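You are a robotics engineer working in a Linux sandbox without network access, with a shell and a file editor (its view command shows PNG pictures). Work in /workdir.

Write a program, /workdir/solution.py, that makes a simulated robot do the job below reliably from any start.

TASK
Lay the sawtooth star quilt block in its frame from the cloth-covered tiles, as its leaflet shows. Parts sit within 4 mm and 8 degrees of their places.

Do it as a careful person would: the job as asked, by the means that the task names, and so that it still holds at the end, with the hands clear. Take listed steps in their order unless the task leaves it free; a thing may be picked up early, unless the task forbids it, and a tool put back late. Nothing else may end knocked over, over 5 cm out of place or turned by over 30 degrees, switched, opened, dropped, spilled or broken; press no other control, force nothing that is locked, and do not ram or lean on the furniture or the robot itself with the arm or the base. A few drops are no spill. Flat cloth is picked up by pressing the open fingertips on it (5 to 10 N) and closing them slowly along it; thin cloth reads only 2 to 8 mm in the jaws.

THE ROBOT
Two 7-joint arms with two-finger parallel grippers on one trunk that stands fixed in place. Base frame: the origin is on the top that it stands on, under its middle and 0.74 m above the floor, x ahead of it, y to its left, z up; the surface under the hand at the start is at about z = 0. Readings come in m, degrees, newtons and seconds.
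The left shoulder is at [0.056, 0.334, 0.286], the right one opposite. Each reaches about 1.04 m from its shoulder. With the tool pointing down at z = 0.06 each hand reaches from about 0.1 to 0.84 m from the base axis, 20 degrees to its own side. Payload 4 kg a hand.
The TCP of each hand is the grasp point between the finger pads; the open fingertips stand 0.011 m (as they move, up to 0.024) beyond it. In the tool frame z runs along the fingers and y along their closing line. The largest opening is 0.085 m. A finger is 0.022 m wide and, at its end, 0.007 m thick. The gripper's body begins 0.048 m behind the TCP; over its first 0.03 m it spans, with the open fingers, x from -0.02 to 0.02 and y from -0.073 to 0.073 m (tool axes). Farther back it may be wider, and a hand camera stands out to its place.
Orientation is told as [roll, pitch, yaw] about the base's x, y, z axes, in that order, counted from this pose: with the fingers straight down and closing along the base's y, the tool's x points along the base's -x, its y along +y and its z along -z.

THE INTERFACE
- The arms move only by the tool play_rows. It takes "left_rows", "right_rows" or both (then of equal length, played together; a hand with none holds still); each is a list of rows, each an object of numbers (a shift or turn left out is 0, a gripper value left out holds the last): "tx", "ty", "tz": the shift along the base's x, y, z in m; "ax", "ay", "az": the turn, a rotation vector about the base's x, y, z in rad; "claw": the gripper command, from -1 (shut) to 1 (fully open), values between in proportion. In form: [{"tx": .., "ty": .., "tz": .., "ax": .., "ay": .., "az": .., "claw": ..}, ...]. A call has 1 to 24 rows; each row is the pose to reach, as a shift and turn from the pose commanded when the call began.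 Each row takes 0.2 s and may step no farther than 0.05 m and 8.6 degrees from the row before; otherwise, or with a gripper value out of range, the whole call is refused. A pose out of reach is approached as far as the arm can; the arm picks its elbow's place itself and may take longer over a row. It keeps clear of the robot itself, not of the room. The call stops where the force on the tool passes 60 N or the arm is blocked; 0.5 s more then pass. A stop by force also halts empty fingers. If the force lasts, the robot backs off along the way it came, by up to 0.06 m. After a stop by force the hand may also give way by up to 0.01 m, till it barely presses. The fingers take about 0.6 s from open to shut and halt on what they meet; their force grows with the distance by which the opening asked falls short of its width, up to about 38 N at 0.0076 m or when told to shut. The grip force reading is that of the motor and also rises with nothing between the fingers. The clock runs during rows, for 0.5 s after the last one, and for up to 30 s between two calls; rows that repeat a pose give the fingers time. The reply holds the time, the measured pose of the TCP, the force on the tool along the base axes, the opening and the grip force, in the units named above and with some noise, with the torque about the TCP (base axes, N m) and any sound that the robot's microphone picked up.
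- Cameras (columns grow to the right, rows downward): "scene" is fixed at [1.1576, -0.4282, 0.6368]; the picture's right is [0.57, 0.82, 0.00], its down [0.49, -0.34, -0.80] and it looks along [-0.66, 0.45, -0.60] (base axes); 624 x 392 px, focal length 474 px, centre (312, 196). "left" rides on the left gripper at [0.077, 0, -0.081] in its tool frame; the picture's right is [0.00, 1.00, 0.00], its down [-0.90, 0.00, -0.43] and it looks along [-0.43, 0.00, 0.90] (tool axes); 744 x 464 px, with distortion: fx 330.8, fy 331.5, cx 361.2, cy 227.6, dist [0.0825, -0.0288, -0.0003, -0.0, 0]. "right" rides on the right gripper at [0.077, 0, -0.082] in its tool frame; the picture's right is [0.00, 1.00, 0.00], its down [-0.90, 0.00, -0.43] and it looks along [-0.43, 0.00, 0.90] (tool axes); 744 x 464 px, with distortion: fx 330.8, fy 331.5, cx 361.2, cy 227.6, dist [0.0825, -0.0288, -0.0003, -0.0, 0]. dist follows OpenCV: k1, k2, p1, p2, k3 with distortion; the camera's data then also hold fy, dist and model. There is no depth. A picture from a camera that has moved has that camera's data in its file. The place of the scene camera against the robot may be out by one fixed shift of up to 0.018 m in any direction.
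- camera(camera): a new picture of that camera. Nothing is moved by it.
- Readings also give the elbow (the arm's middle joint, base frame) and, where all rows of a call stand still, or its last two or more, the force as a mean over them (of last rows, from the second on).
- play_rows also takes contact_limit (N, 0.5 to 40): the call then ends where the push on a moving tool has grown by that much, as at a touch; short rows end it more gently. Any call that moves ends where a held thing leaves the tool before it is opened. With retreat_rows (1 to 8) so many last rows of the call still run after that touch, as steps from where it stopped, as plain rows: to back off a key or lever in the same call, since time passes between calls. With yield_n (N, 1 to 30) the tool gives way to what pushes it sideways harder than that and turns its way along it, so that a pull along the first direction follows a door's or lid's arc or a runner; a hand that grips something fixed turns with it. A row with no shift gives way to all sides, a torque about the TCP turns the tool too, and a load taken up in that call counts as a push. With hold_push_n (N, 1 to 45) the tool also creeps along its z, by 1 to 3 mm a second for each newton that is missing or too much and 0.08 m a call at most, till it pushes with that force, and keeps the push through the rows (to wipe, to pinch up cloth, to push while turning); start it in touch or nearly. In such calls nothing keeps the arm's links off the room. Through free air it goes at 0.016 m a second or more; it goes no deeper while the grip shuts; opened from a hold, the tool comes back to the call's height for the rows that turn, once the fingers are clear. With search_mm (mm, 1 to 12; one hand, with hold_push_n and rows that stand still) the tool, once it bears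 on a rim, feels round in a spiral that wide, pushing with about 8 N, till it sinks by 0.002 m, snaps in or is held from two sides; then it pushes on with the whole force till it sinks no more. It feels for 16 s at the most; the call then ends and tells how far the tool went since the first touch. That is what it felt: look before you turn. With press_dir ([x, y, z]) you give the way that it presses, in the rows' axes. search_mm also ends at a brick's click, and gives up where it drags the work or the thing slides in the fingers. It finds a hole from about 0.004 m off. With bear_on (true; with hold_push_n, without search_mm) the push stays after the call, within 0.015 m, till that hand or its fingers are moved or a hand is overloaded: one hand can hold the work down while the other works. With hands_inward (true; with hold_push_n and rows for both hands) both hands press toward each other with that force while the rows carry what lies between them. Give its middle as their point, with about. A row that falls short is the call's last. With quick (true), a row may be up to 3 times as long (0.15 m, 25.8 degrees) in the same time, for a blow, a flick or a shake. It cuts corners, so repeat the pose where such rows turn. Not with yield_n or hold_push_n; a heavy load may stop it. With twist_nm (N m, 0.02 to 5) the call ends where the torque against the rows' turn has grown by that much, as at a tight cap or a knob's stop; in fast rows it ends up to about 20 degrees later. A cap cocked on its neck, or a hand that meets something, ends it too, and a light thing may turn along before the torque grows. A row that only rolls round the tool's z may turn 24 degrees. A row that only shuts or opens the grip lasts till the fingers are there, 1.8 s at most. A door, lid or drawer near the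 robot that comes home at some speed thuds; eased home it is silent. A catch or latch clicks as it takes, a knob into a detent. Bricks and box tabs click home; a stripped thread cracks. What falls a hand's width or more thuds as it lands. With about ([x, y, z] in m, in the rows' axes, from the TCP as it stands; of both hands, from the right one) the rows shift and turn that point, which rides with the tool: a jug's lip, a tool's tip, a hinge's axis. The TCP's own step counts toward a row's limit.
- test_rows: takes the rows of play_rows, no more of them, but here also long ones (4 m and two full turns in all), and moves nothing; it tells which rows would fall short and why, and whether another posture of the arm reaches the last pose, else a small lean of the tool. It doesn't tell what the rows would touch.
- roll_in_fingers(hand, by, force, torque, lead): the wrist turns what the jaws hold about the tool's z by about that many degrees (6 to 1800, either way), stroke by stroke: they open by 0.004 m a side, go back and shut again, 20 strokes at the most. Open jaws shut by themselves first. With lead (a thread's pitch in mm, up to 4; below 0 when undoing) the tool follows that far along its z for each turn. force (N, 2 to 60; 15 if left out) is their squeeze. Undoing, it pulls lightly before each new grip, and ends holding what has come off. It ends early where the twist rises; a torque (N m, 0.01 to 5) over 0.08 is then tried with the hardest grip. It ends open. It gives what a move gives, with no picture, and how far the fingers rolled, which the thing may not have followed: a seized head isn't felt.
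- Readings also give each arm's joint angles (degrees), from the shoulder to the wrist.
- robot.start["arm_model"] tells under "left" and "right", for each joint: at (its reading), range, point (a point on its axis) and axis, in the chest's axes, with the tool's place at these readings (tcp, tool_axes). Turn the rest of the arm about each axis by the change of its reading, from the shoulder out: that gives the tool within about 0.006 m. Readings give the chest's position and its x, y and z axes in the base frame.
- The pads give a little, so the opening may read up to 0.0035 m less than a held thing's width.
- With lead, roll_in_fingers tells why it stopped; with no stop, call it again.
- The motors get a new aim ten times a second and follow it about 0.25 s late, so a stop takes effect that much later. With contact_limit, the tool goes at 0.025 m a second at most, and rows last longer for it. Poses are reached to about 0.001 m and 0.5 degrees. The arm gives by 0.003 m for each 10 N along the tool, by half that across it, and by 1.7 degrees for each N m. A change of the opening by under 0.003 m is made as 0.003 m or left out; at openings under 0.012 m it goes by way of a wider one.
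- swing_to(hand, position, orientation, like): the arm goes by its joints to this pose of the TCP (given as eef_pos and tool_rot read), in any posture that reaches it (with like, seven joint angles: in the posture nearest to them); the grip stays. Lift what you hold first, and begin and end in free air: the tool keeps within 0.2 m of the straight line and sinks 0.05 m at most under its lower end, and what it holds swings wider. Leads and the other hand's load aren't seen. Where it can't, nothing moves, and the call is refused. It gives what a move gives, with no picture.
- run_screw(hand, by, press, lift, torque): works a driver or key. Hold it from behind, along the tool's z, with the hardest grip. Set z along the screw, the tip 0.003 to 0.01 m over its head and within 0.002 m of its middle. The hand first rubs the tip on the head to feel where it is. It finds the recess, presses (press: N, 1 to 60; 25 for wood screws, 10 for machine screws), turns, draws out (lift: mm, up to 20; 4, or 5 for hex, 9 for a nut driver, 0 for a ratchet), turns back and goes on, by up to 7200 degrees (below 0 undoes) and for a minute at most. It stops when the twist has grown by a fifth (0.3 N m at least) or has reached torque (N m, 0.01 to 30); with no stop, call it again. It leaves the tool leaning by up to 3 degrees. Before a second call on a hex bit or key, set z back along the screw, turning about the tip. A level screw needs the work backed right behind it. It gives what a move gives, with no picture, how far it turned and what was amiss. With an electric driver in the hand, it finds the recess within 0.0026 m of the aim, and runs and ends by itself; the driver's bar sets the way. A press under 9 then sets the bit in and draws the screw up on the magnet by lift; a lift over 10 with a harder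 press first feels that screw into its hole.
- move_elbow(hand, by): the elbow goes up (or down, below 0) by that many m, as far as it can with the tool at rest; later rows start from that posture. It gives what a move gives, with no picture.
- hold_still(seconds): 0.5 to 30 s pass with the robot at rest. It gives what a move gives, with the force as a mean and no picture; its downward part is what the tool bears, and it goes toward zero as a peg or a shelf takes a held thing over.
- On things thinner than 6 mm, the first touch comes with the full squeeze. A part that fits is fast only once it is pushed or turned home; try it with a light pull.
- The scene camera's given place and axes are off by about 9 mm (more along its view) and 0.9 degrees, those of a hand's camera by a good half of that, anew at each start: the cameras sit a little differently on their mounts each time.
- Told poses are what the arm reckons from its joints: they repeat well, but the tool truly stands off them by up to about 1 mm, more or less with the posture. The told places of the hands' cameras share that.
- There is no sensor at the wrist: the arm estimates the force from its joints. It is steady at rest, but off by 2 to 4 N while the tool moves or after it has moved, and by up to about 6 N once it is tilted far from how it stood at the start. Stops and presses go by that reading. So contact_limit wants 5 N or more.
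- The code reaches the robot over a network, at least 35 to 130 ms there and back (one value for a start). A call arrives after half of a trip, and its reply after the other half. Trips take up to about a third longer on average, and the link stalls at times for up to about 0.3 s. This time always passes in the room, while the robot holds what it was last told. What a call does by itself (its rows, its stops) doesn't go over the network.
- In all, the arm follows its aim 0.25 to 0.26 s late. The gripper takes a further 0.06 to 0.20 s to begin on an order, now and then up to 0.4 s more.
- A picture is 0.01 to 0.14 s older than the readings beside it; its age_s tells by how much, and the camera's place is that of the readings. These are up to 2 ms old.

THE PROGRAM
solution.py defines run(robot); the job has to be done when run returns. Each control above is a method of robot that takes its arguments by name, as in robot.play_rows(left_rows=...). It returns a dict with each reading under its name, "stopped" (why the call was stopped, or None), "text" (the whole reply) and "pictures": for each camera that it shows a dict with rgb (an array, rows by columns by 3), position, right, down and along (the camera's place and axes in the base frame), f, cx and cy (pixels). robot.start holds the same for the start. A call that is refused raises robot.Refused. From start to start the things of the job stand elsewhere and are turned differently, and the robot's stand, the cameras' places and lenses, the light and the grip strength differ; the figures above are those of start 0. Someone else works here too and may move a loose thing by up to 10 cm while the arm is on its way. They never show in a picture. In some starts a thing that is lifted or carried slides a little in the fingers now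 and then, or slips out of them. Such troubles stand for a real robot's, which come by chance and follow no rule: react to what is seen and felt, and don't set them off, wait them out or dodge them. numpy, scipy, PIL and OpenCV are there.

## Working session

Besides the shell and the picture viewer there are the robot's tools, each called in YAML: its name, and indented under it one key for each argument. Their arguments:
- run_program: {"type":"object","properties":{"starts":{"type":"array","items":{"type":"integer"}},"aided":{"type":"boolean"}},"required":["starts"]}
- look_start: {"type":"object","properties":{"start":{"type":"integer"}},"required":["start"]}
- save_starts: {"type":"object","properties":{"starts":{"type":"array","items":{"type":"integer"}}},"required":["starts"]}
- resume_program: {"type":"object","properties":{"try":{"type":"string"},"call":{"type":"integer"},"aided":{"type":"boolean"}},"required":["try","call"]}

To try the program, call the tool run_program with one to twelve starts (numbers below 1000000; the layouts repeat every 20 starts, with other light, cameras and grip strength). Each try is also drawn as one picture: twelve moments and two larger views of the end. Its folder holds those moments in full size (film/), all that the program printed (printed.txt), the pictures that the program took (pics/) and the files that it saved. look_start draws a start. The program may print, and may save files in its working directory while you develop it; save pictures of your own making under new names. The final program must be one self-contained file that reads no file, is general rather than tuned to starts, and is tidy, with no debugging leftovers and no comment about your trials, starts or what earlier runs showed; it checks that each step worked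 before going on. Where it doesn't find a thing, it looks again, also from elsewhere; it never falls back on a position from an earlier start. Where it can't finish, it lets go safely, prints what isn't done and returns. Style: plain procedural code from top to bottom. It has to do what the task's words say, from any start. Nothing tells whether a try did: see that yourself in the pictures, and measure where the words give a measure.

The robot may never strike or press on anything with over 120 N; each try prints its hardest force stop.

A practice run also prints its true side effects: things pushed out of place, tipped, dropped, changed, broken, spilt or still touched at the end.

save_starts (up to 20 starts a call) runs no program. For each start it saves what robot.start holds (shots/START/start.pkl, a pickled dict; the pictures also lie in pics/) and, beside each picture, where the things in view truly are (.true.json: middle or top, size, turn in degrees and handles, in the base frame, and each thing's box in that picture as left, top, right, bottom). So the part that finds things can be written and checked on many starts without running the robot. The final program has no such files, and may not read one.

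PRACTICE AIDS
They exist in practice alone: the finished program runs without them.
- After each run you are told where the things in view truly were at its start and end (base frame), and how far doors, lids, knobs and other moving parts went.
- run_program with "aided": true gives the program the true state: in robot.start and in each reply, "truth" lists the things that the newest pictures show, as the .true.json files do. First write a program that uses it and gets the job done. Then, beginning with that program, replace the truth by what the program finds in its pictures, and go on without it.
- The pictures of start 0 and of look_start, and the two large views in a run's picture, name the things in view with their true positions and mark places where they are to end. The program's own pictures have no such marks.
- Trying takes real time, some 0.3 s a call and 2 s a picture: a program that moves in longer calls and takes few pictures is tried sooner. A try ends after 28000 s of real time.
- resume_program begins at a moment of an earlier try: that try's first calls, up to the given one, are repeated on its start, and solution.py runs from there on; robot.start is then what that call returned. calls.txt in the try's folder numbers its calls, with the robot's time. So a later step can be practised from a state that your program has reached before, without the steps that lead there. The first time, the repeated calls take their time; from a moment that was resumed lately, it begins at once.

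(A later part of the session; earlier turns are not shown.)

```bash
    needed = min(8 * MM, *(clearance(pose, width, around, arm.held) - 1 * MM for pose in (start, goal)))
    room_needed = min(0, joint_room(start) - 3)
    above = [shifted(start, 0.04 * UP), shifted(goal, 0.04 * UP)]
    for stops in ([], above, [easy_pose(goal)], [easy_pose(start)], [easy_pose(start), easy_pose(goal)],
                  [above[0], easy_pose(start), easy_pose(goal), above[1]]):
        poses = line(start, (stops + [goal])[0], arm.reading["right_joint angles"][6])
        for a, b in zip(stops, stops[1:] + [goal]):
            poses += line(a, b)
        if all(joint_room(pose) > room_needed and clearance(pose, width, around, arm.held) > needed for pose in poses):
            yield poses


def travel(goal, width=None, then=None):
    """Goes to the goal by a clear way, if from there the pose then is in reach too. Tells whether it did."""
    if joint_room(goal) < 0:
        return False
    for tries, poses in enumerate(routes(goal, max(arm.width, width or 0))):
        if in_reach(poses + ([] if then is None else [then])):
            follow(poses + [goal], width)
            return True
        if tries == 2:
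            break
    return False


def park_left_arm():
    """Lifts the left hand over the leaflet and swings it out to the side."""
    rise = max(0.39 - arm.reading["left_eef_pos"][2], 0)
    note(arm.robot.play_rows(left_rows=[{"tz": rise * i / 5} for i in range(1, 6)]))
    mirrored = joint_angles(tool_pose([0.2, -0.62, 0.39], pointing(-60)))
    note(arm.robot.swing_to(hand="left", position=[0.2, 0.62, 0.39], orientation=[0, 0, -120], like=mirrored.tolist()))
E
cat > src/p4_task.py <<'E'


# ---------------------------------------------------------------- looking about

# Tool positions, yaws, leans and bearings from which the table is searched.
SURVEY = [(0.42, -0.05, 0, 0, 0), (0.3, -0.12, 0, 0, 0), (0.22, -0.06, 0, 15, 180), (0.21, 0.08, 30, 20, 170),
          (0.36, 0.06, -30, 0, 0), (0.58, -0.08, 0, 0, 0), (0.68, 0.04, 0, 15, 25), (0.8, -0.1, 0, 30, 15),
          (0.82, 0.05, 20, 40, 25)]
WIDER_SURVEY = [(0.85, -0.22, 0, 35, 5), (0.62, -0.24, 0, 0, 0), (0.4, -0.26, 30, 0, 0), (0.26, -0.16, 90, 0, 0),
                (0.22, 0.12, 80, 20, 130), (0.42, 0.08, 20, 10, 70), (0.6, 0.08, 40, 15, 50), (0.78, 0.12, 30, 40, 35)]


def survey(stations):
    return [look() for x, y, *direction in stations if travel(tool_pose([x, y, 0.2], pointing(*direction)), OPEN)]


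def look_at(target, distance, count):
    """Pictures of a point from so many different directions."""
    pictures, around = [], obstacles(target)
    sight = unit(np.array([-0.25, 0, 1]))
    poses = [tool_pose(target - R @ (CAMERA_PLACE + sight * distance), R)
             for R in (pointing(yaw, lean) for yaw in range(0, 360, 20) for lean in (-25, -10, 5, 20, 35, 50))]
    poses = [pose for pose in poses if joint_room(pose) > 8 and clearance(pose, OPEN, around) > 0.02]
    for _ in range(count + 4):
        fresh = [pose for pose in poses if all(unit(target - p.p) @ pose.R @ sight < 0.9 for p in pictures)]
        if len(pictures) == count or not fresh:
            break
        pose = min(fresh, key=lambda pose: effort(arm.tool, pose) + 2 * tilt(pose.R @ DOWN))
        poses = [other for other in poses if other is not pose]
        if travel(pose, OPEN):
            pictures.append(look())
    return pictures


def effort(start, goal):
    return np.abs(joint_angles(goal) - joint_angles(start))[[0, 3, 4, 5, 6]].sum()


def find_and_calibrate():
    """Finds the frame and corrects the camera on it; returns the pictures taken."""
    for x, y in ((0.53, 0.03), (0.36, 0.03), (0.68, 0.0), (0.53, -0.12)):
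        if not travel(tool_pose([x, y, 0.21], pointing(90)), OPEN):
            continue
        pictures = [look()]
        frame = find_frame(pictures[0], np.array([x, y, 0]), 0.18)
        if frame is None:
            continue
        for dx, dy, z, *direction in ((0.02, -0.03, 0.15, 135), (-0.03, 0.01, 0.14, 50), (0.03, -0.05, 0.16, 10, 25),
                                      (-0.01, 0.01, 0.14, -35), (-0.03, -0.04, 0.15, -90, 15, 135)):
            if travel(tool_pose(frame.p * [1, 1, 0] + [dx, dy, z], pointing(*direction))):
                pictures.append(look())
        if calibrate(frame, pictures):
            room.frame = frame
            return pictures
    raise Setback("the frame was not found")


def add_missing_tiles(pictures):
    for kind in ("yellow", "red", "blue", "cream"):
        missing = COUNT[kind] - sum(tile.kind == kind for tile in room.tiles)
        for tile in find_tiles(kind, missing, pictures, bodies_besides()) if missing > 0 and pictures else []:
            tile.refused, tile.inspected, tile.restaged = [], False, 0
            room.tiles.append(tile)


def forget(tile):
    room.tiles = [other for other in room.tiles if other is not tile]


def forget_absent_tiles(picture):
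    for tile in room.tiles:
        if np.linalg.norm(tile.p - picture.p) < 0.35:
            colours, in_view = agreement(tile, picture, bodies_besides(tile) + held_tile())
            if in_view > 0.7 and colours < 0.1:
                forget(tile)


def look_again(target, count=2):
    """Brings what is known of the tiles around a point up to date."""
    pictures = look_at(np.r_[target[:2], 0.015], 0.24, count)
    for picture in pictures:
        if gap(target, room.frame.p) < 0.12:
            measure_frame(picture)
        forget_absent_tiles(picture)
    add_missing_tiles(pictures)


def inspect(tile):
    """Takes a close look from several sides at a tile whose pose is in doubt."""
    pictures = look_at(placed(tile, PLATE * UP), 0.19, 3)
    forget(tile)
    known = len(room.tiles)
    add_missing_tiles(pictures)
    for found in room.tiles[known:]:
        found.inspected, found.restaged = True, tile.restaged


def in_frame(tile):
    return np.abs(corners_of(relative(room.frame, tile))[:, :2]).max(axis=1).min() < FRAME_INNER + 1 * MM


def measure_frame(picture):
    """Corrects the frame's pose, and with it that of the tiles in it. Tells whether it was seen."""
    others = [body for body in room.tiles] + held_tile()
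    frame = shifted(room.frame, 0)
    if fit(frame, [picture], others, slack_of(2, 0.3, 0.01, 1), (6, 4, 2, 2)) < 0.5:
        frame = find_frame(picture, room.frame.p, 0.12)
        if frame is None or fit(frame, [picture], held_tile(), slack_of(5, 0.3, 0.01, 3), (12, 8, 5, 3, 2)) < 0.5:
            return False
        frame.R = nearest_twin("frame", frame.R, room.frame.R)
    frame.p[2], frame.R = BOARD_TOP, levelled(frame.R)
    for tile in filter(in_frame, room.tiles):
        moved = compose(frame, relative(room.frame, tile))
        tile.p, tile.R = moved.p, moved.R
    room.frame = frame
    return True


def sits_in(tile, slot):
    if tile.kind != slot.kind:
        return False
    own = relative(room.frame, tile)
    return (np.linalg.norm(own.p - slot.p) < 3 * MM and tilt(own.R) < 4
            and angle(nearest_twin(tile.kind, own.R, slot.R).T @ slot.R) < 5.5)


def open_slots():
    return [slot for slot in SLOTS if not any(sits_in(tile, slot) for tile in room.tiles)]


def loose_tiles():
    return [tile for tile in room.tiles if not any(sits_in(tile, slot) for slot in SLOTS)]


# ---------------------------------------------------------------- choosing a grasp

GAPE = 21 * MM          # the opening with which the fingers go round a knob or a plate
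STAND_OFF = 0.05        # from a grasp back to where its picture is taken
CARRY_HEIGHT = 0.056    # of a carried tile's lowest corner


def make_grasp(tip, R, part, cost):
    """A tool pose in a tile's axes, from the place of the shut fingertips."""
    grasp = tool_pose(tip - R[:, 2] * finger_reach(2 * KNOB_RADIUS), R)
    grasp.part, grasp.cost = part, cost
    return grasp


def knob_grasps(leans):
    """Grasps of the knob, leaning about the line along which the fingers close."""
    for lean in leans:
        s, c = np.sin(np.radians(lean)), np.cos(np.radians(lean))
        for beyond, higher in [(min(abs(lean) / 7, 6), 0)] if abs(lean) <= 50 else [(2.5, 0), (5, 0), (2.5, 4), (5, 4)]:
            tip = np.array([np.sign(lean) * beyond, 0, 11.5 + 11 * abs(s) + higher]) * MM
            if abs(lean) > 50 and beyond + 6 * c < 3.5 and higher:
                continue
            for yaw in range(0, 360, 10):
                cost = 0.6 * abs(lean) + 3 * higher + (abs(lean) > 50) * 4 * (5 - beyond)
                yield make_grasp(turn(UP, yaw) @ tip, pointing(yaw, lean), "knob", cost)


def plate_grasps(tile):
    """Grasps of the plate by its faces, beside the knob, for a tile that lies on its side."""
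    cells = ground_grid([0, 0], [0.04, 0.04], 1.5 * MM, PLATE / 2).reshape(-1, 3)
    cells = cells[(cells @ PLANES[tile.kind][0][:, :3].T + PLANES[tile.kind][0][:, 3]).max(axis=1) < 0]
    for heading in range(0, 360, 10):
        z = turn(UP, heading) @ EX
        if (tile.R @ z)[2] > -0.6:
            continue
        for y in (UP, -UP):
            R = np.c_[np.cross(y, z), y, z]
            own = (cells - PLATE / 2 * UP) @ R
            first = own[:, 2].min()
            for across, deep in ((a * MM, d * MM) for a in (-20, -14, -7, 0, 7, 14, 20) for d in (7, 11, 15, 19, 23)):
                area = np.sum((np.abs(own[:, 0] - across) < 10.5 * MM) & (own[:, 2] < first + deep)) * 1.5 ** 2
                if area > 45 and np.hypot(max(abs(across) - 11 * MM, 0), min(first + deep, 0)) > KNOB_RADIUS + 1.5 * MM:
                    yield make_grasp(PLATE / 2 * UP + R @ [across, 0, first + deep], R, "plate", 4000 / area)


def backed_off(pose, distance=STAND_OFF):
    return shifted(pose, -distance * pose.R[:, 2])


def lifted(pose, held, height=CARRY_HEIGHT):
    """The pose, raised or lowered till the held tile's lowest corner is at this height."""
    return shifted(pose, UP * (height - corners_of(compose(pose, held))[:, 2].min()))


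def around_tile(tile, part):
    """The obstacles for a grasp of this part of a tile, with the rest of the tile among them."""
    around, cloud = obstacles(tile.p, tile), CLOUD[tile.kind]
    rest = cloud[:-len(KNOB_CLOUD)] if part == "knob" else KNOB_CLOUD
    around.cloud = np.r_[around.cloud, placed(tile, rest)]
    return around


def pose_cost(pose, held, around, width):
    """The cost of taking up or setting down a tile in this tool pose; infinite where it can't be done."""
    joints = joint_room(pose)
    if joints > 2:
        joints = min(joints, joint_room(backed_off(pose)), joint_room(lifted(pose, held)))
    if joints <= 2:
        return np.inf
    free = clearance(pose, width, around)
    if free < 1 * MM:
        return np.inf
    return 250 / joints + 100 * MM / min(free, 6 * MM) + 0.4 * tilt(pose.R @ DOWN)


def possible_grasps(tile, grasps):
    """Those of the grasps that fit the tile where it lies, each with its cost, the cheapest first."""
    around = {part: around_tile(tile, part) for part in ("knob", "plate")}
    found = []
    for grasp in grasps:
        pose = compose(tile, grasp)
        if tilt(pose.R @ DOWN) > 62 or any(angle(pose.R.T @ R) < 14 for R in tile.refused):
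            continue
        grasp.held = relative(grasp, make_body(tile.kind, np.zeros(3), np.eye(3)))
        grasp.cost += pose_cost(pose, grasp.held, around[grasp.part], GAPE) + 0.03 * effort(arm.tool, pose)
        grasp.cost += 2 * max(0, 15 - 100 * gap(pose.p - 0.2 * pose.R[:, 2], room.post.p) + 10)
        if grasp.cost < np.inf:
            found.append(grasp)
    return sorted(found, key=lambda grasp: grasp.cost)


def holding(target, held):
    """The tool pose that puts the held tile at the target."""
    R = target.R @ held.R.T
    return tool_pose(target.p - R @ held.p, R)


def plan_laying(tile, slots):
    """The best grasp with which the tile goes straight into one of the slots, and that slot's pose."""
    if tilt(tile.R) > 50:
        return None
    around, best, least = obstacles(room.frame.p, tile), None, np.inf
    targets = [(slot, turn(UP, a)) for slot in slots for a in range(0, 360, PERIOD[tile.kind])]
    for grasp in possible_grasps(tile, knob_grasps((0, -10, 10, -20, 20, -30, 30, 40))):
        if grasp.cost + 25 > least:
            break
        for slot, twist in targets:
            pose = compose(room.frame, compose(make_body("tool", slot.p, slot.R @ twist), grasp))
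            cost = grasp.cost + pose_cost(pose, grasp.held, around, 18 * MM) + 0.03 * effort(compose(tile, grasp), pose)
            if cost < least:
                best, least = (grasp, slot), cost
    return best


def free_spots(tile):
    """Level places on the table or the board with room around them, the handiest first."""
    spots = []
    for p in ground_grid([0.55, -0.06], [0.3, 0.18], 0.06, 0).reshape(-1, 3):
        levels = [ground_height(p + np.r_[offset, 0]) for offset in circle(0.055, 8)]
        crowded = any(gap(p, other.p) < 0.1 for other in room.tiles if other is not tile)
        if min(levels) == max(levels) and not crowded and gap(p, room.frame.p) > 0.18 and on_table(p - 0.06 * EY):
            spots.append(p + levels[0] * UP)
    return sorted(spots, key=lambda p: gap(p, [0.5, -0.18]))


def plan_setting_down(held, spots, tile=None):
    """The cost and the tool pose for setting a held tile down so that it ends as upright as may be."""
    axis = held.R[:, 2]
    best, least = None, np.inf
    for spot in spots[:14]:
        around = obstacles(spot, tile)
        for lean in sorted({min(tilt(DOWN @ held.R), limit) for limit in (0, 45, 52, 58)}, reverse=True):
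            posture = turn(unit(np.cross(DOWN @ axis, UP)), lean) @ DOWN
            slant = tilt(posture @ held.R)
            base = 100 * gap(spot, [0.5, -0.18]) + (slant if slant < 38 else 150 if lean == 0 else np.inf)
            for yaw in range(0, 360, 20) if base < least else ():
                R = turn(UP, yaw) @ posture
                pose = lifted(tool_pose(spot - R @ held.p, R), held, spot[2])
                cost = base + pose_cost(pose, held, around, GAPE) + 0.05 * effort(arm.tool, pose)
                if cost < least:
                    best, least = pose, cost
        if best is not None and least < 100 * gap(spot, [0.5, -0.18]) + 110:
            break
    return least, best


def plan_restaging(tile):
    """The best grasp with which to take the tile to a free spot and leave it more upright there."""
    leans = (0, 15, 30, 45, 55) if tilt(tile.R) < 50 else (30, 45, 60, 75, 90)
    grasps = list(knob_grasps(sorted({sign * lean for lean in leans for sign in (-1, 1)})))
    grasps = possible_grasps(tile, grasps + (list(plate_grasps(tile)) if tilt(tile.R) > 50 else []))
    spots, best, least, tried = free_spots(tile), None, np.inf, set()
    for grasp in grasps:
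        style = (grasp.part, *np.round(grasp.held.R[:, 2] * 10), round(corners_of(grasp.held)[:, 2].max() / 0.01))
        if grasp.cost + 40 > least or len(tried) == 12:
            break
        if style not in tried:
            tried.add(style)
            cost = grasp.cost + plan_setting_down(grasp.held, spots, tile)[0]
            if cost < least:
                best, least = grasp, cost
    return best


# ---------------------------------------------------------------- taking up and setting down

def pick(tile, grasp):
    """Looks at the tile from close by and takes it up. Returns False where the plan has to be made anew."""
    planned = compose(tile, grasp)
    if not travel(backed_off(planned), GAPE, then=planned):
        tile.refused.append(planned.R)
        return False
    picture = look()
    if in_frame(tile):
        measure_frame(picture)
    others = bodies_besides(tile)
    fit(tile, [picture], others, slack_of(2, 1.5, 4, 5), (7, 5))
    rate(tile, [picture], others, slack_of(1.5, 1, 3, 4))
    if tile.quality < 0.5:
        forget(tile)
        look_again(tile.p)
        return False
    forget_absent_tiles(picture)
    goal = compose(tile, grasp)
    if gap(goal.p, planned.p) > 6 * MM or clearance(goal, GAPE, around_tile(tile, grasp.part)) < 0:
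        tile.refused.append(planned.R)
        return False

    settle(backed_off(goal, 0.022), 0.8 * MM)
    if move(goal, touch=8) and np.linalg.norm(arm.tool.p - goal.p) > 2.5 * MM:
        tile.refused.append(goal.R)
        tile.inspected, tile.quality = False, 0
        raise Setback("the fingers met something on the way to the tile")
    set_fingers(0)
    thickness = 2 * KNOB_RADIUS if grasp.part == "knob" else PLATE
    if abs(arm.width - thickness) > 2.5 * MM:
        tile.refused.append(goal.R)
        tile.inspected, tile.quality = False, 0
        raise Setback("the fingers did not shut on the tile as they should")
    arm.held = relative(arm.tool, tile)
    forget(tile)
    move(shifted(arm.tool, 0.012 * UP))
    move(lifted(arm.tool, arm.held))
    return True


def measure_held_tile(picture):
    """Corrects the held tile's pose in the hand. Tells whether it was seen clearly."""
    best, most = None, 0
    for slide, pitch, yaw in [(0, 0, 0)] + [(s * MM, p, y) for s in (0, 4, 8) for p in (0, -15, 15) for y in (0, -12, 12)]:
        guess = make_body(arm.held.kind, arm.held.p + slide * UP, arm.held.R @ turn(UP, yaw))
        pivot = placed(guess, 19 * MM * UP)
        guess = make_body(guess.kind, pivot + turn(EY, pitch) @ (guess.p - pivot), turn(EY, pitch) @ guess.R)
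        tile = compose(picture.tool, guess)
        fit(tile, [picture], [], slack_of(2, 1.5, 3, 4), (8, 5))
        share = fit(tile, [picture], [], slack_of(1, 0.7, 1.5, 3), (3, 2))
        if share > most + 0.03:
            best, most = tile, share
        if most > 0.75:
            break
    if most > 0.5:
        arm.held = relative(picture.tool, best)
    return most > 0.5


def let_go(width):
    """Opens the fingers, backs away, and returns the tile where it was left."""
    tile, arm.held = held_tile()[0], None
    set_fingers(width)
    move(backed_off(arm.tool, 0.02))
    move(backed_off(arm.tool, STAND_OFF - 0.02))
    return tile


def confirm(tile, picture):
    """Notes where a tile lies that has just been left."""
    others = bodies_besides()
    fit(tile, [picture], others, slack_of(1.5, 1, 3, 4), (5, 3))
    rate(tile, [picture], others, slack_of(1, 1, 2, 3))
    tile.refused, tile.inspected, tile.restaged = [], False, 0
    if tile.quality > 0.55:
        room.tiles.append(tile)
    else:
        look_again(tile.p)


def set_down():
    """Sets the held tile down on a free spot."""
    spots = free_spots(None)
    for _ in range(6):
        pose = plan_setting_down(arm.held, spots)[1]
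        if pose is None:
            break
        spot = min(spots, key=lambda p: gap(p, compose(pose, arm.held).p))
        spots = [p for p in spots if p is not spot]
        if not travel(lifted(pose, arm.held), then=pose):
            continue
        picture = look()
        measure_held_tile(picture)
        ground = spot + np.c_[np.r_[circle(0.02), circle(0.04)], np.zeros(32)]
        seen = labels_at(labels_without(picture, held_tile()), project(picture, ground))
        if np.sum(np.isin(seen, [RED, BLUE, YELLOW, WOOD, BROWN])) > 2:
            continue
        move(lifted(pose, arm.held, spot[2] + 0.012))
        move(lifted(pose, arm.held, spot[2] - 1 * MM), touch=6)
        confirm(let_go(GAPE + 4 * MM), look())
        return
    raise Setback("there is no free spot to set the tile down")


def roomiest_shift(slot):
    """The small shift, in the frame's axes, at which a tile has most room to go down into its slot."""
    def outline(body):
        return placed(body, SOLIDS[body.kind][0][:len(OUTLINE[body.kind])])[:, :2]

    shifts = ground_grid([0, 0], [3 * MM, 3 * MM], 0.2 * MM, 0).reshape(-1, 3)
    own = outline(slot) + shifts[:, None, :2]
    free = FRAME_INNER - np.abs(own).max(axis=(1, 2))
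    for tile in filter(in_frame, room.tiles):
        other = outline(relative(room.frame, tile))
        sides = np.r_[own[0] - np.roll(own[0], 1, axis=0), other - np.roll(other, 1, axis=0)]
        axes = unit(sides[:, ::-1] * [1, -1]).T
        apart = np.maximum((own @ axes).min(axis=1) - (other @ axes).max(axis=0),
                           (other @ axes).min(axis=0) - (own @ axes).max(axis=1))
        free = np.minimum(free, apart.max(axis=1))
    return shifts[np.argmax(np.minimum(free, 2.2 * MM) - 0.1 * np.linalg.norm(shifts, axis=1))]


def slot_pose(target, height, like):
    """The tool pose that holds the tile this high over a pose in the frame, turned most like the given one."""
    goal = compose(room.frame, shifted(target, height * UP))
    goal.R = nearest_twin(goal.kind, goal.R, like.R @ arm.held.R)
    return holding(goal, arm.held)


def lay(slot):
    """Lays the held tile in its slot."""
    around = obstacles(room.frame.p)
    poses = [holding(compose(room.frame, make_body(slot.kind, slot.p, slot.R @ turn(UP, a))), arm.held)
             for a in range(0, 360, PERIOD[slot.kind])]
    pose = min(poses, key=lambda pose: pose_cost(pose, arm.held, around, 18 * MM) + 0.03 * effort(arm.tool, pose))
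    for _ in range(4):
        if not travel(lifted(pose, arm.held), then=pose):
            break
        picture = look()
        if not (measure_held_tile(picture) and measure_frame(picture)):
            break
        before, pose = pose, slot_pose(slot, 0, pose)
        if clearance(pose, 18 * MM, obstacles(room.frame.p)) < 0:
            break
        if gap(pose.p, before.p) > 0.015:
            continue
        entry = shifted(slot, roomiest_shift(slot))
        settle(slot_pose(entry, PLATE + 4 * MM, pose))
        if move(slot_pose(entry, 2.5 * MM, pose), touch=7):
            move(lifted(arm.tool, arm.held))
            continue
        settle(slot_pose(entry if slot.kind == "yellow" else slot.snug, 2 * MM, pose))
        move(shifted(arm.tool, UP * (slot_pose(slot, -1 * MM, pose).p[2] - arm.tool.p[2])), touch=6)
        tile = let_go(18 * MM)
        picture = look()
        measure_frame(picture)
        tile.p[2] = BOARD_TOP + FRAME_FLOOR
        confirm(tile, picture)
        return
    set_down()
    look_again(room.frame.p)


# ---------------------------------------------------------------- the job

def work_on(slots):
    """Takes one step toward filling these slots: lays a tile, makes one easier to take, or looks for one."""
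    kind = slots[0].kind
    strays = [tile for tile in loose_tiles() if in_frame(tile)]
    tiles = strays or [tile for tile in loose_tiles() if tile.kind == kind]
    if not tiles:
        search(kind)
        return
    for tile in sorted(tiles, key=lambda tile: (tile.kind == kind, len(tile.refused) // 6, gap(tile.p, arm.tool.p))):
        if not tile.inspected and (tile.quality < 0.7 or tilt(tile.R) > 40):
            inspect(tile)
            return
        plan = plan_laying(tile, slots) if tile.kind == kind and len(strays) < 2 else None
        grasp, slot = plan or (plan_restaging(tile), None)
        if grasp is not None:
            if pick(tile, grasp):
                set_down() if slot is None else lay(slot)
            return
    for tile in tiles:
        tile.refused, tile.inspected, tile.quality = [], False, 0
    raise Setback(f"no {kind} tile can be taken")


def search(kind):
    """Looks over the whole table until a loose tile of this kind turns up."""
    for stations in (SURVEY, WIDER_SURVEY):
        pictures = survey(stations)
        for picture in pictures:
            forget_absent_tiles(picture)
        add_missing_tiles(pictures)
        if any(tile.kind == kind for tile in loose_tiles()):
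            return
    raise Setback(f"a {kind} tile is nowhere to be seen")


def check_block():
    """Measures the frame and all tiles in it once more. Tells whether the block is complete."""
    pictures = look_at(room.frame.p, 0.21, 2)
    if not pictures or not measure_frame(pictures[0]):
        return False
    for tile in room.tiles:
        others = bodies_besides(tile)
        rate(tile, views_of(tile, pictures, others) or pictures, others, slack_of(1, 1, 2, 3))
        if tile.quality < 0.45:
            forget(tile)
    add_missing_tiles(pictures)
    return not open_slots()


def recover():
    """Frees the hand after a setback and looks at the place where it happened."""
    place = arm.tool.p + 0.025 * arm.tool.R[:, 2]
    if arm.held is not None and arm.width > 4 * MM:
        move(shifted(arm.tool, UP * max(lifted(arm.tool, arm.held).p[2] - arm.tool.p[2], 0)))
        set_down()
        return
    arm.held = None
    if arm.width < GAPE - 3 * MM:
        set_fingers(GAPE)
    if place[2] < CARRY_HEIGHT:
        move(backed_off(arm.tool))
    look_again(place)


def withdraw():
    """Lets go of what the hand may still hold, on the table, and takes the hand clear."""
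    if arm.held is not None:
        move(lifted(arm.tool, arm.held, -1 * MM), touch=6)
        let_go(GAPE)
    if not travel(tool_pose([0.42, -0.2, 0.22], pointing(20)), OPEN):
        move(backed_off(arm.tool, 0.08))


def run(robot):
    arm.robot, arm.held = robot, None
    note(robot.start)
    park_left_arm()
    pictures = find_and_calibrate() + survey(SURVEY)
    room.table = find_table(pictures)
    room.board = find_board(pictures, room.frame)
    room.leaflet = find_leaflet(pictures, room.board)
    add_missing_tiles(pictures)

    done, setbacks, troubled = False, 0, False
    for _ in range(120):
        try:
            slots = open_slots()
            if troubled:
                recover()
            elif slots:
                work_on([slot for slot in slots if slot.kind == slots[0].kind])
            else:
                done = check_block()
            troubled = False
        except Setback as setback:
            print("Setback:", setback)
            setbacks, troubled = setbacks + 1, True
        if done or setbacks > 14:
            break
    withdraw()
    if not done:
        print("Not done. Tiles not in place:", ", ".join(slot.kind for slot in open_slots()))
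E
python - <<'E'
s=open('/workdir/src/p2_vision.py').read()
s=s.replace("def rate(tile, pictures, others):","def rate(tile, pictures, others, slack):").replace("share = fit(tile, pictures, others, slack_of(3, 3, 8, 8), (3, 2))","share = fit(tile, pictures, others, slack, (3, 2))").replace("rate(tile, views, others)","rate(tile, views, others, slack_of(3, 3, 8, 8))")
open('/workdir/src/p2_vision.py','w').write(s)
E
cat > t14.py <<'E'
from dev import *
import sys
for st in map(int,sys.argv[1].split(',')):
    c,fr,bo,le=pickle.load(open(f'v/cal{st}.pkl','rb')); B=pickle.load(open(f'v/bodies{st}.pkl','rb'))
    room.frame,room.board,room.leaflet,room.tiles=fr,bo,le,B[2:]; room.table=np.float32([[[-.04,-.36]],[[1.1,-.36]],[[1.1,.4]],[[-.04,.4]]])
    arm.tool=tool_pose([.5,0,.1],pointing(30))
    for t in room.tiles: t.refused=[]
    print('start',st)
    for slot_kind in ('blue','cream','red','yellow'):
        for t in [t for t in room.tiles if t.kind==slot_kind]:
            t0=time.time(); slots=[s for s in open_slots() if s.kind==t.kind]
            pl=plan_laying(t,slots)
            if pl:
                g,slot=pl; L=tilt(g.R@DOWN); pose=compose(t,g)
                msg=f'direct L{L:.0f} cost{g.cost:.0f} q{joint_angles(pose).round()[3:]}'
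            else:
                g=plan_restaging(t); slot=slots[0]; L=99
                if g is None: msg='NONE'
                else:
                    pose=compose(t,g); cost,pd=plan_setting_down(g.held,free_spots(t),t)
                    msg=f'restage {g.part} L{tilt(g.R@DOWN):.0f} lean{tilt(pose.R@DOWN):.0f} cost{g.cost:.0f} free{clearance(pose,GAPE,around_tile(t,g.part))*1e3:.1f} q{joint_angles(pose).round()[3:]} down {pd.p} lean{tilt(pd.R@DOWN):.0f} slant{tilt(pd.R@g.held.R):.0f} {cost:.0f}'
            if L>1 or time.time()-t0>2: print('  ',t.kind,t.p[:2].round(3),round(tilt(t.R)),msg,round(time.time()-t0,1))
            n=compose(fr,slot.snug); t.p,t.R=n.p,n.R
E
python t14.py 0,2,4,12,18
```

```text
[[-175.0, 175.0], [-126.0, 126.0], [-175.0, 175.0], [2.0, 145.0], [-175.0, 175.0], [-117.0, 117.0], [-175.0, 175.0]]
start 0
   blue [0.264 0.12 ] 0 direct L10 cost43 q[83. -2. 58. -7.] 0.9
   blue [0.179 0.184] 14 direct L10 cost42 q[82.  1. 53.  9.] 0.6
   cream [ 0.715 -0.015] 1 direct L10 cost53 q[32. -9. 73. 64.] 0.6
   cream [ 0.858 -0.041] 0 direct L30 cost68 q[ 42.   6.  39. -11.] 0.2
   cream [0.883 0.062] 0 direct L40 cost84 q[ 34.   7.  31. -11.] 0.1
   cream [0.85  0.122] 0 direct L40 cost84 q[35.  5. 30. -7.] 0.1
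   red [ 0.388 -0.106] 17 direct L10 cost52 q[115. -20.  32.  47.] 1.9
   red [ 0.221 -0.145] 0 direct L20 cost64 q[125.  11.  38.  10.] 0.5
   red [0.576 0.187] 85 restage plate L90 lean5 cost91 free3.8 q[ 26.  -4.  77. -60.] down [ 0.4886 -0.1762  0.0458] lean0 slant90 180 1.9
   red [0.096 0.169] 106 restage knob L90 lean16 cost130 free3.1 q[92. 22. 46. 64.] down [ 0.5488 -0.1733  0.0365] lean58 slant32 106 2.1
   yellow [0.715 0.09 ] 0 direct L20 cost55 q[50. -2. 46.  5.] 0.5
start 2
   blue [0.107 0.008] 20 direct L30 cost90 q[124. -22.  27. -54.] 0.4
   blue [0.307 0.17 ] 0 direct L10 cost44 q[ 74. -10.  59. -50.] 0.7
   cream [0.813 0.05 ] 2 direct L30 cost72 q[ 33.  24.  50. -47.] 0.2
   cream [0.882 0.141] 0 restage knob L45 lean45 cost95 free3.7 q[25.  0. 29. -0.] down [ 0.488  -0.1688  0.0367] lean45 slant0 68 0.3
   cream [0.791 0.143] 0 direct L30 cost72 q[31.  1. 44. -2.] 0.1
   cream [ 0.867 -0.06 ] 0 restage knob L30 lean30 cost68 free3.7 q[41.  0. 39. -0.] down [ 0.486  -0.1731  0.0383] lean30 slant0 51 0.3
   red [ 0.155 -0.07 ] 0 direct L10 cost69 q[128.  -9.  30. -18.] 1.6
   red [ 0.314 -0.116] 21 direct L20 cost59 q[124. -15.  29.  41.] 1.2
   red [ 0.288 -0.261] 0 direct L10 cost71 q[136.  11.  23.  15.] 0.5
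   red [0.096 0.163] 89 restage knob L75 lean15 cost110 free3.6 q[  82.   13.   57. -123.] down [ 0.4921 -0.1836  0.0418] lean45 slant30 79 1.4
   yellow [0.715 0.091] 0 direct L20 cost55 q[ 49.   4.  46. -10.] 0.4
start 4
   blue [0.165 0.181] 15 direct L10 cost42 q[83.  1. 53. 12.] 0.7
   blue [0.099 0.141] 13 direct L10 cost59 q[ 89.  12.  55. -24.] 0.5
   cream [ 0.715 -0.015] 0 direct L10 cost51 q[35. -9. 71. 65.] 0.4
   cream [0.933 0.012] 0 direct L40 cost133 q[16.  3. 41. -5.] 0.1
   cream [0.829 0.141] 0 direct L40 cost88 q[ 26. -29.  43.  47.] 0.1
   cream [ 0.863 -0.096] 0 direct L30 cost70 q[ 41. -20.  43.  39.] 0.1
   red [ 0.176 -0.086] 0 direct L10 cost64 q[129.  -7.  29. -14.] 1.2
   red [ 0.294 -0.099] 0 direct L0 cost50 q[128.  -0.  21. -63.] 2.2
   red [ 0.326 -0.152] 0 direct L10 cost50 q[120.   6.  34.  15.] 2.5
   red [0.552 0.182] 23 direct L30 cost64 q[  41.   -5.   66. -135.] 0.4
   red [ 0.121 -0.009] 0 direct L10 cost72 q[124. -17.  30. -42.] 0.7
   yellow [0.715 0.078] 0 direct L20 cost52 q[ 49. -10.  48.  28.] 0.4
start 12
   blue [0.14  0.159] 0 direct L10 cost44 q[ 84.  -4.  57. -19.] 0.6
   cream [ 0.739 -0.011] 0 direct L10 cost48 q[ 37.   2.  64. -14.] 0.2
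   cream [0.825 0.001] 0 direct L30 cost69 q[ 41. -21.  44.  42.] 0.1
   cream [ 0.811 -0.139] 10 direct L10 cost50 q[42. -8. 55. -5.] 0.1
   cream [0.857 0.184] 10 restage knob L55 lean48 cost102 free3.6 q[ 24. -27.  30.  44.] down [ 0.5474 -0.1651  0.0346] lean55 slant0 71 0.3
   red [0.115 0.078] 19 direct L10 cost77 q[107.  19.  41. -57.] 0.4
   red [ 0.293 -0.124] 90 restage knob L90 lean5 cost112 free3.5 q[ 131.   -9.   20. -122.] down [ 0.5492 -0.1754  0.0363] lean58 slant32 106 1.9
   yellow [0.744 0.127] 0 direct L20 cost64 q[29.  1. 58. -2.] 0.4
start 18
   blue [ 0.17  -0.018] 0 direct L10 cost60 q[120. -10.  35. -27.] 0.6
   blue [0.119 0.156] 0 direct L10 cost47 q[84. -0. 57. -0.] 0.6
   cream [ 0.794 -0.017] 0 direct L20 cost58 q[ 41.   5.  51. -13.] 0.2
   cream [0.89  0.048] 0 direct L40 cost84 q[ 33. -13.  32.  20.] 0.1
   cream [0.857 0.173] 12 restage knob L55 lean51 cost101 free3.8 q[ 26.  46.  32. -47.] down [ 0.5474 -0.1651  0.0346] lean55 slant0 71 0.2
   cream [ 0.859 -0.115] 0 direct L30 cost70 q[ 39.  25.  48. -51.] 0.1
   red [ 0.178 -0.116] 0 direct L20 cost65 q[128. -18.  36. -15.] 0.9
   red [ 0.109 -0.038] 0 direct L10 cost79 q[130. -20.  26. -42.] 0.6
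   red [0.443 0.184] 84 restage plate L90 lean6 cost63 free4.3 q[ 63.  -6.  56. -37.] down [ 0.4952 -0.1738  0.0458] lean0 slant90 179 2.4
   yellow [0.721 0.106] 0 direct L20 cost52 q[44.  2. 49. -5.] 0.3
```

```bash
cd /workdir && ls && wc -l src/*.py && cat src/p1_model.py
```

```text
base.py
dev.py
dim.py
mont.py
pics
runs
shots
solution.py
src
start0
t1.py
t10.py
t11.py
t12.py
t13.py
t14.py
t2.py
t3.py
t4.py
t5.py
t6.py
t7.py
t8.py
t9.py
truths.txt
v
  173 src/p1_model.py
  543 src/p2_vision.py
  226 src/p3_motion.py
  567 src/p4_task.py
 1509 total
"""Lays the sawtooth star quilt block in its frame, with the right arm and its hand camera.

Lengths are in metres and angles in degrees. A body (the frame, a tile, the leaflet) has a kind,
a position p and a rotation R; a tile's origin lies in its bottom face, on the axis of its knob.
"""
from types import SimpleNamespace

import cv2
import numpy as np
from scipy.spatial import ConvexHull
from scipy.spatial.transform import Rotation

MM = 0.001
EX, EY, UP = np.eye(3)


# ---------------------------------------------------------------- geometry

def unit(v):
    return v / (np.linalg.norm(v, axis=-1, keepdims=True) + 1e-12)


def turn(axis, degrees):
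    return Rotation.from_rotvec(np.multiply(axis, degrees), degrees=True).as_matrix()


def rotvec(R):
    return Rotation.from_matrix(R).as_rotvec(degrees=True)


def angle(R):
    return np.degrees(np.arccos(np.clip((np.trace(R) - 1) / 2, -1, 1)))


def tilt(R):
    return np.degrees(np.arccos(np.clip(R[2, 2], -1, 1)))


def levelled(R):
    """The nearest rotation whose z axis points up."""
    return turn(unit(np.cross(R[:, 2], UP)), tilt(R)) @ R


def gap(a, b):
    """The distance between two points, seen from above."""
    return np.hypot(a[0] - b[0], a[1] - b[1])


def make_body(kind, p, R):
    return SimpleNamespace(kind=kind, p=np.array(p, float), R=np.array(R, float))


def placed(body, points):
    return points @ body.R.T + body.p


def compose(outer, inner):
    """The body inner, given in the axes of outer, in the axes that outer is given in."""
    return make_body(inner.kind, placed(outer, inner.p), outer.R @ inner.R)


def relative(outer, body):
    return make_body(body.kind, (body.p - outer.p) @ outer.R, outer.R.T @ body.R)


def shifted(body, shift):
    return make_body(body.kind, body.p + shift, body.R)


def corners_of(body):
    return placed(body, CORNERS[body.kind])


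def prism(outline, low, high):
    return np.array([[x, y, z] for z in (low, high) for x, y in outline])


def circle(radius, count=16):
    a = np.arange(count) * 2 * np.pi / count
    return radius * np.c_[np.cos(a), np.sin(a)]


def rim_points(outline, z, spacing):
    """Points along the sides of a level polygon, and the direction of the side at each."""
    points, directions = [], []
    for a, b in zip(outline, np.roll(outline, -1, axis=0)):
        count = int(np.ceil(np.linalg.norm(b - a) / spacing))
        points += [np.r_[a + (b - a) * (i + 0.5) / count, z] for i in range(count)]
        directions += [np.r_[unit(b - a), 0]] * count
    return np.array(points), np.array(directions)


# ---------------------------------------------------------------- the things of the job

PLATE, KNOB_TOP, KNOB_RADIUS, CHAMFER = 8 * MM, 26 * MM, 6.45 * MM, 2 * MM
FRAME_OUTER, FRAME_INNER, FRAME_FLOOR, FRAME_RIM = 92.4 * MM, 76.7 * MM, 7 * MM, 15 * MM
BOARD_HALF, BOARD_TOP = np.array([0.43, 0.14]), 8 * MM
CARD_HALF, CARD_LENGTH, CARD_LEAN, CARD_FOOT, CARD_DEPTH = 0.21, 0.297, 60, 6 * MM, 0.19

SQUARE = np.array([[-1, -1], [1, -1], [1, 1], [-1, 1]], float)
OUTLINE = {
    "blue": SQUARE * 18.6 * MM,
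    "cream": (np.array([[-37, 0], [37, 0], [0, 37]]) - [0, 15.3]) * MM,
    "red": (np.array([[0, 0], [36.6, 0], [0, 36.6]]) - 10.7) * MM,
    "yellow": SQUARE * 37.6 * MM,
}
COUNT = {"blue": 4, "cream": 4, "red": 8, "yellow": 1}
PERIOD = {"blue": 90, "cream": 360, "red": 360, "yellow": 90, "frame": 90}

KNOB = np.r_[prism(circle(KNOB_RADIUS), PLATE, KNOB_TOP - CHAMFER),
             prism(circle(KNOB_RADIUS - CHAMFER), KNOB_TOP - CHAMFER, KNOB_TOP)[16:]]
WALL = prism([(FRAME_INNER, -FRAME_OUTER), (FRAME_OUTER, -FRAME_OUTER),
              (FRAME_OUTER, FRAME_OUTER), (FRAME_INNER, FRAME_OUTER)], 0, FRAME_RIM)
CARD = make_body("card", CARD_FOOT * UP, turn(EX, CARD_LEAN))
CARD_OUTLINE = (SQUARE + [0, 1]) * [CARD_HALF, CARD_LENGTH / 2]

# Each kind is a set of convex solids, given by their corners.
SOLIDS = {kind: [prism(outline, 0, PLATE), KNOB] for kind, outline in OUTLINE.items()}
SOLIDS["frame"] = [WALL @ turn(UP, a).T for a in (0, 90, 180, 270)]
SOLIDS["frame"].append(prism(SQUARE * FRAME_OUTER, 0, FRAME_FLOOR))
SOLIDS["leaflet"] = [np.r_[placed(CARD, np.c_[CARD_OUTLINE, np.zeros(4)]),
                           np.c_[(SQUARE + [0, 1]) * [CARD_HALF, CARD_DEPTH / 2], np.zeros(4)]]]
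SOLIDS["board"] = [prism(SQUARE * BOARD_HALF, 0, BOARD_TOP)]
SOLIDS["post"] = [prism(circle(0.06), 0, 0.12), prism(circle(0.045), 0.12, 0.5)]
CORNERS = {kind: np.vstack(solids) for kind, solids in SOLIDS.items()}
PLANES = {kind: [np.unique(ConvexHull(s).equations.round(6), axis=0) for s in solids]
          for kind, solids in SOLIDS.items()}

# The sharp edges of each kind, as points and directions.
EDGES = {kind: np.hstack([rim_points(outline, z, 2.5 * MM) for z in (0, PLATE)])
         for kind, outline in OUTLINE.items()}
EDGES["frame"] = np.hstack([rim_points(SQUARE * half, z, 4 * MM) for half, z in (
    (FRAME_OUTER, 0), (FRAME_OUTER, FRAME_RIM), (FRAME_INNER, FRAME_RIM))])
EDGES["leaflet"] = np.array(rim_points(CARD_OUTLINE, 0, 4 * MM)) @ CARD.R.T + [[CARD.p], [0 * UP]]


def finger_reach(width):
    """How far the fingertips stand beyond the TCP at this opening."""
    return np.sqrt((57.2 * MM) ** 2 - (width / 2 - 5 * MM) ** 2) - 32.6 * MM


# Points that stand for each kind as an obstacle.
CLOUD = {kind: np.vstack([EDGES[kind][0], SOLIDS[kind][0]] +
                         [rim_points(outline * scale, z, 4 * MM)[0] for z in (0, PLATE) for scale in (0.5, 0.75)])
         for kind, outline in OUTLINE.items()}
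KNOB_CLOUD = np.vstack([prism(circle(KNOB_RADIUS), z * MM, (z + 3) * MM) for z in (11, 18)] + [KNOB])
CLOUD = {kind: np.r_[cloud, KNOB_CLOUD] for kind, cloud in CLOUD.items()}
CLOUD["frame"], CLOUD["leaflet"] = EDGES["frame"][0], EDGES["leaflet"][0]
CLOUD["board"] = rim_points(SQUARE * BOARD_HALF, BOARD_TOP, 5 * MM)[0]
CLOUD["post"] = np.vstack([prism(circle(0.06 if z < 0.12 else 0.045, 24), z, z + 0.01) for z in np.arange(0, 0.5, 0.02)])


def block_slots():
    """The places of the tiles in the frame's axes, in the leaflet's order.

    A slot's snug pose lies a little toward the frame's walls, which leaves room for later tiles.
    """
    cell = 38 * MM
    inradius = cell * (1 - np.sqrt(0.5))
    quarter = [("blue", -1.5 * cell, -1.5 * cell, 0, (-0.6, -0.6)),
               ("cream", 0, -2 * cell + np.sqrt(2) * inradius, 0, (0, -0.6)),
               ("red", inradius - cell, -inradius - cell, -90, (-0.5, -1.0)),
               ("red", cell - inradius, -inradius - cell, 180, (0.5, -1.0))]
    slots = []
    for kind, x, y, yaw, nudge in quarter + [("yellow", 0, 0, 0, (0, 0))]:
        for side in (0,) if kind == "yellow" else (0, 90, 180, 270):
            slot = make_body(kind, turn(UP, side) @ [x, y, FRAME_FLOOR], turn(UP, side + yaw))
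            slot.snug = shifted(slot, turn(UP, side) @ [*nudge, 0] * MM)
            slots.append(slot)
    return slots


SLOTS = block_slots()
```

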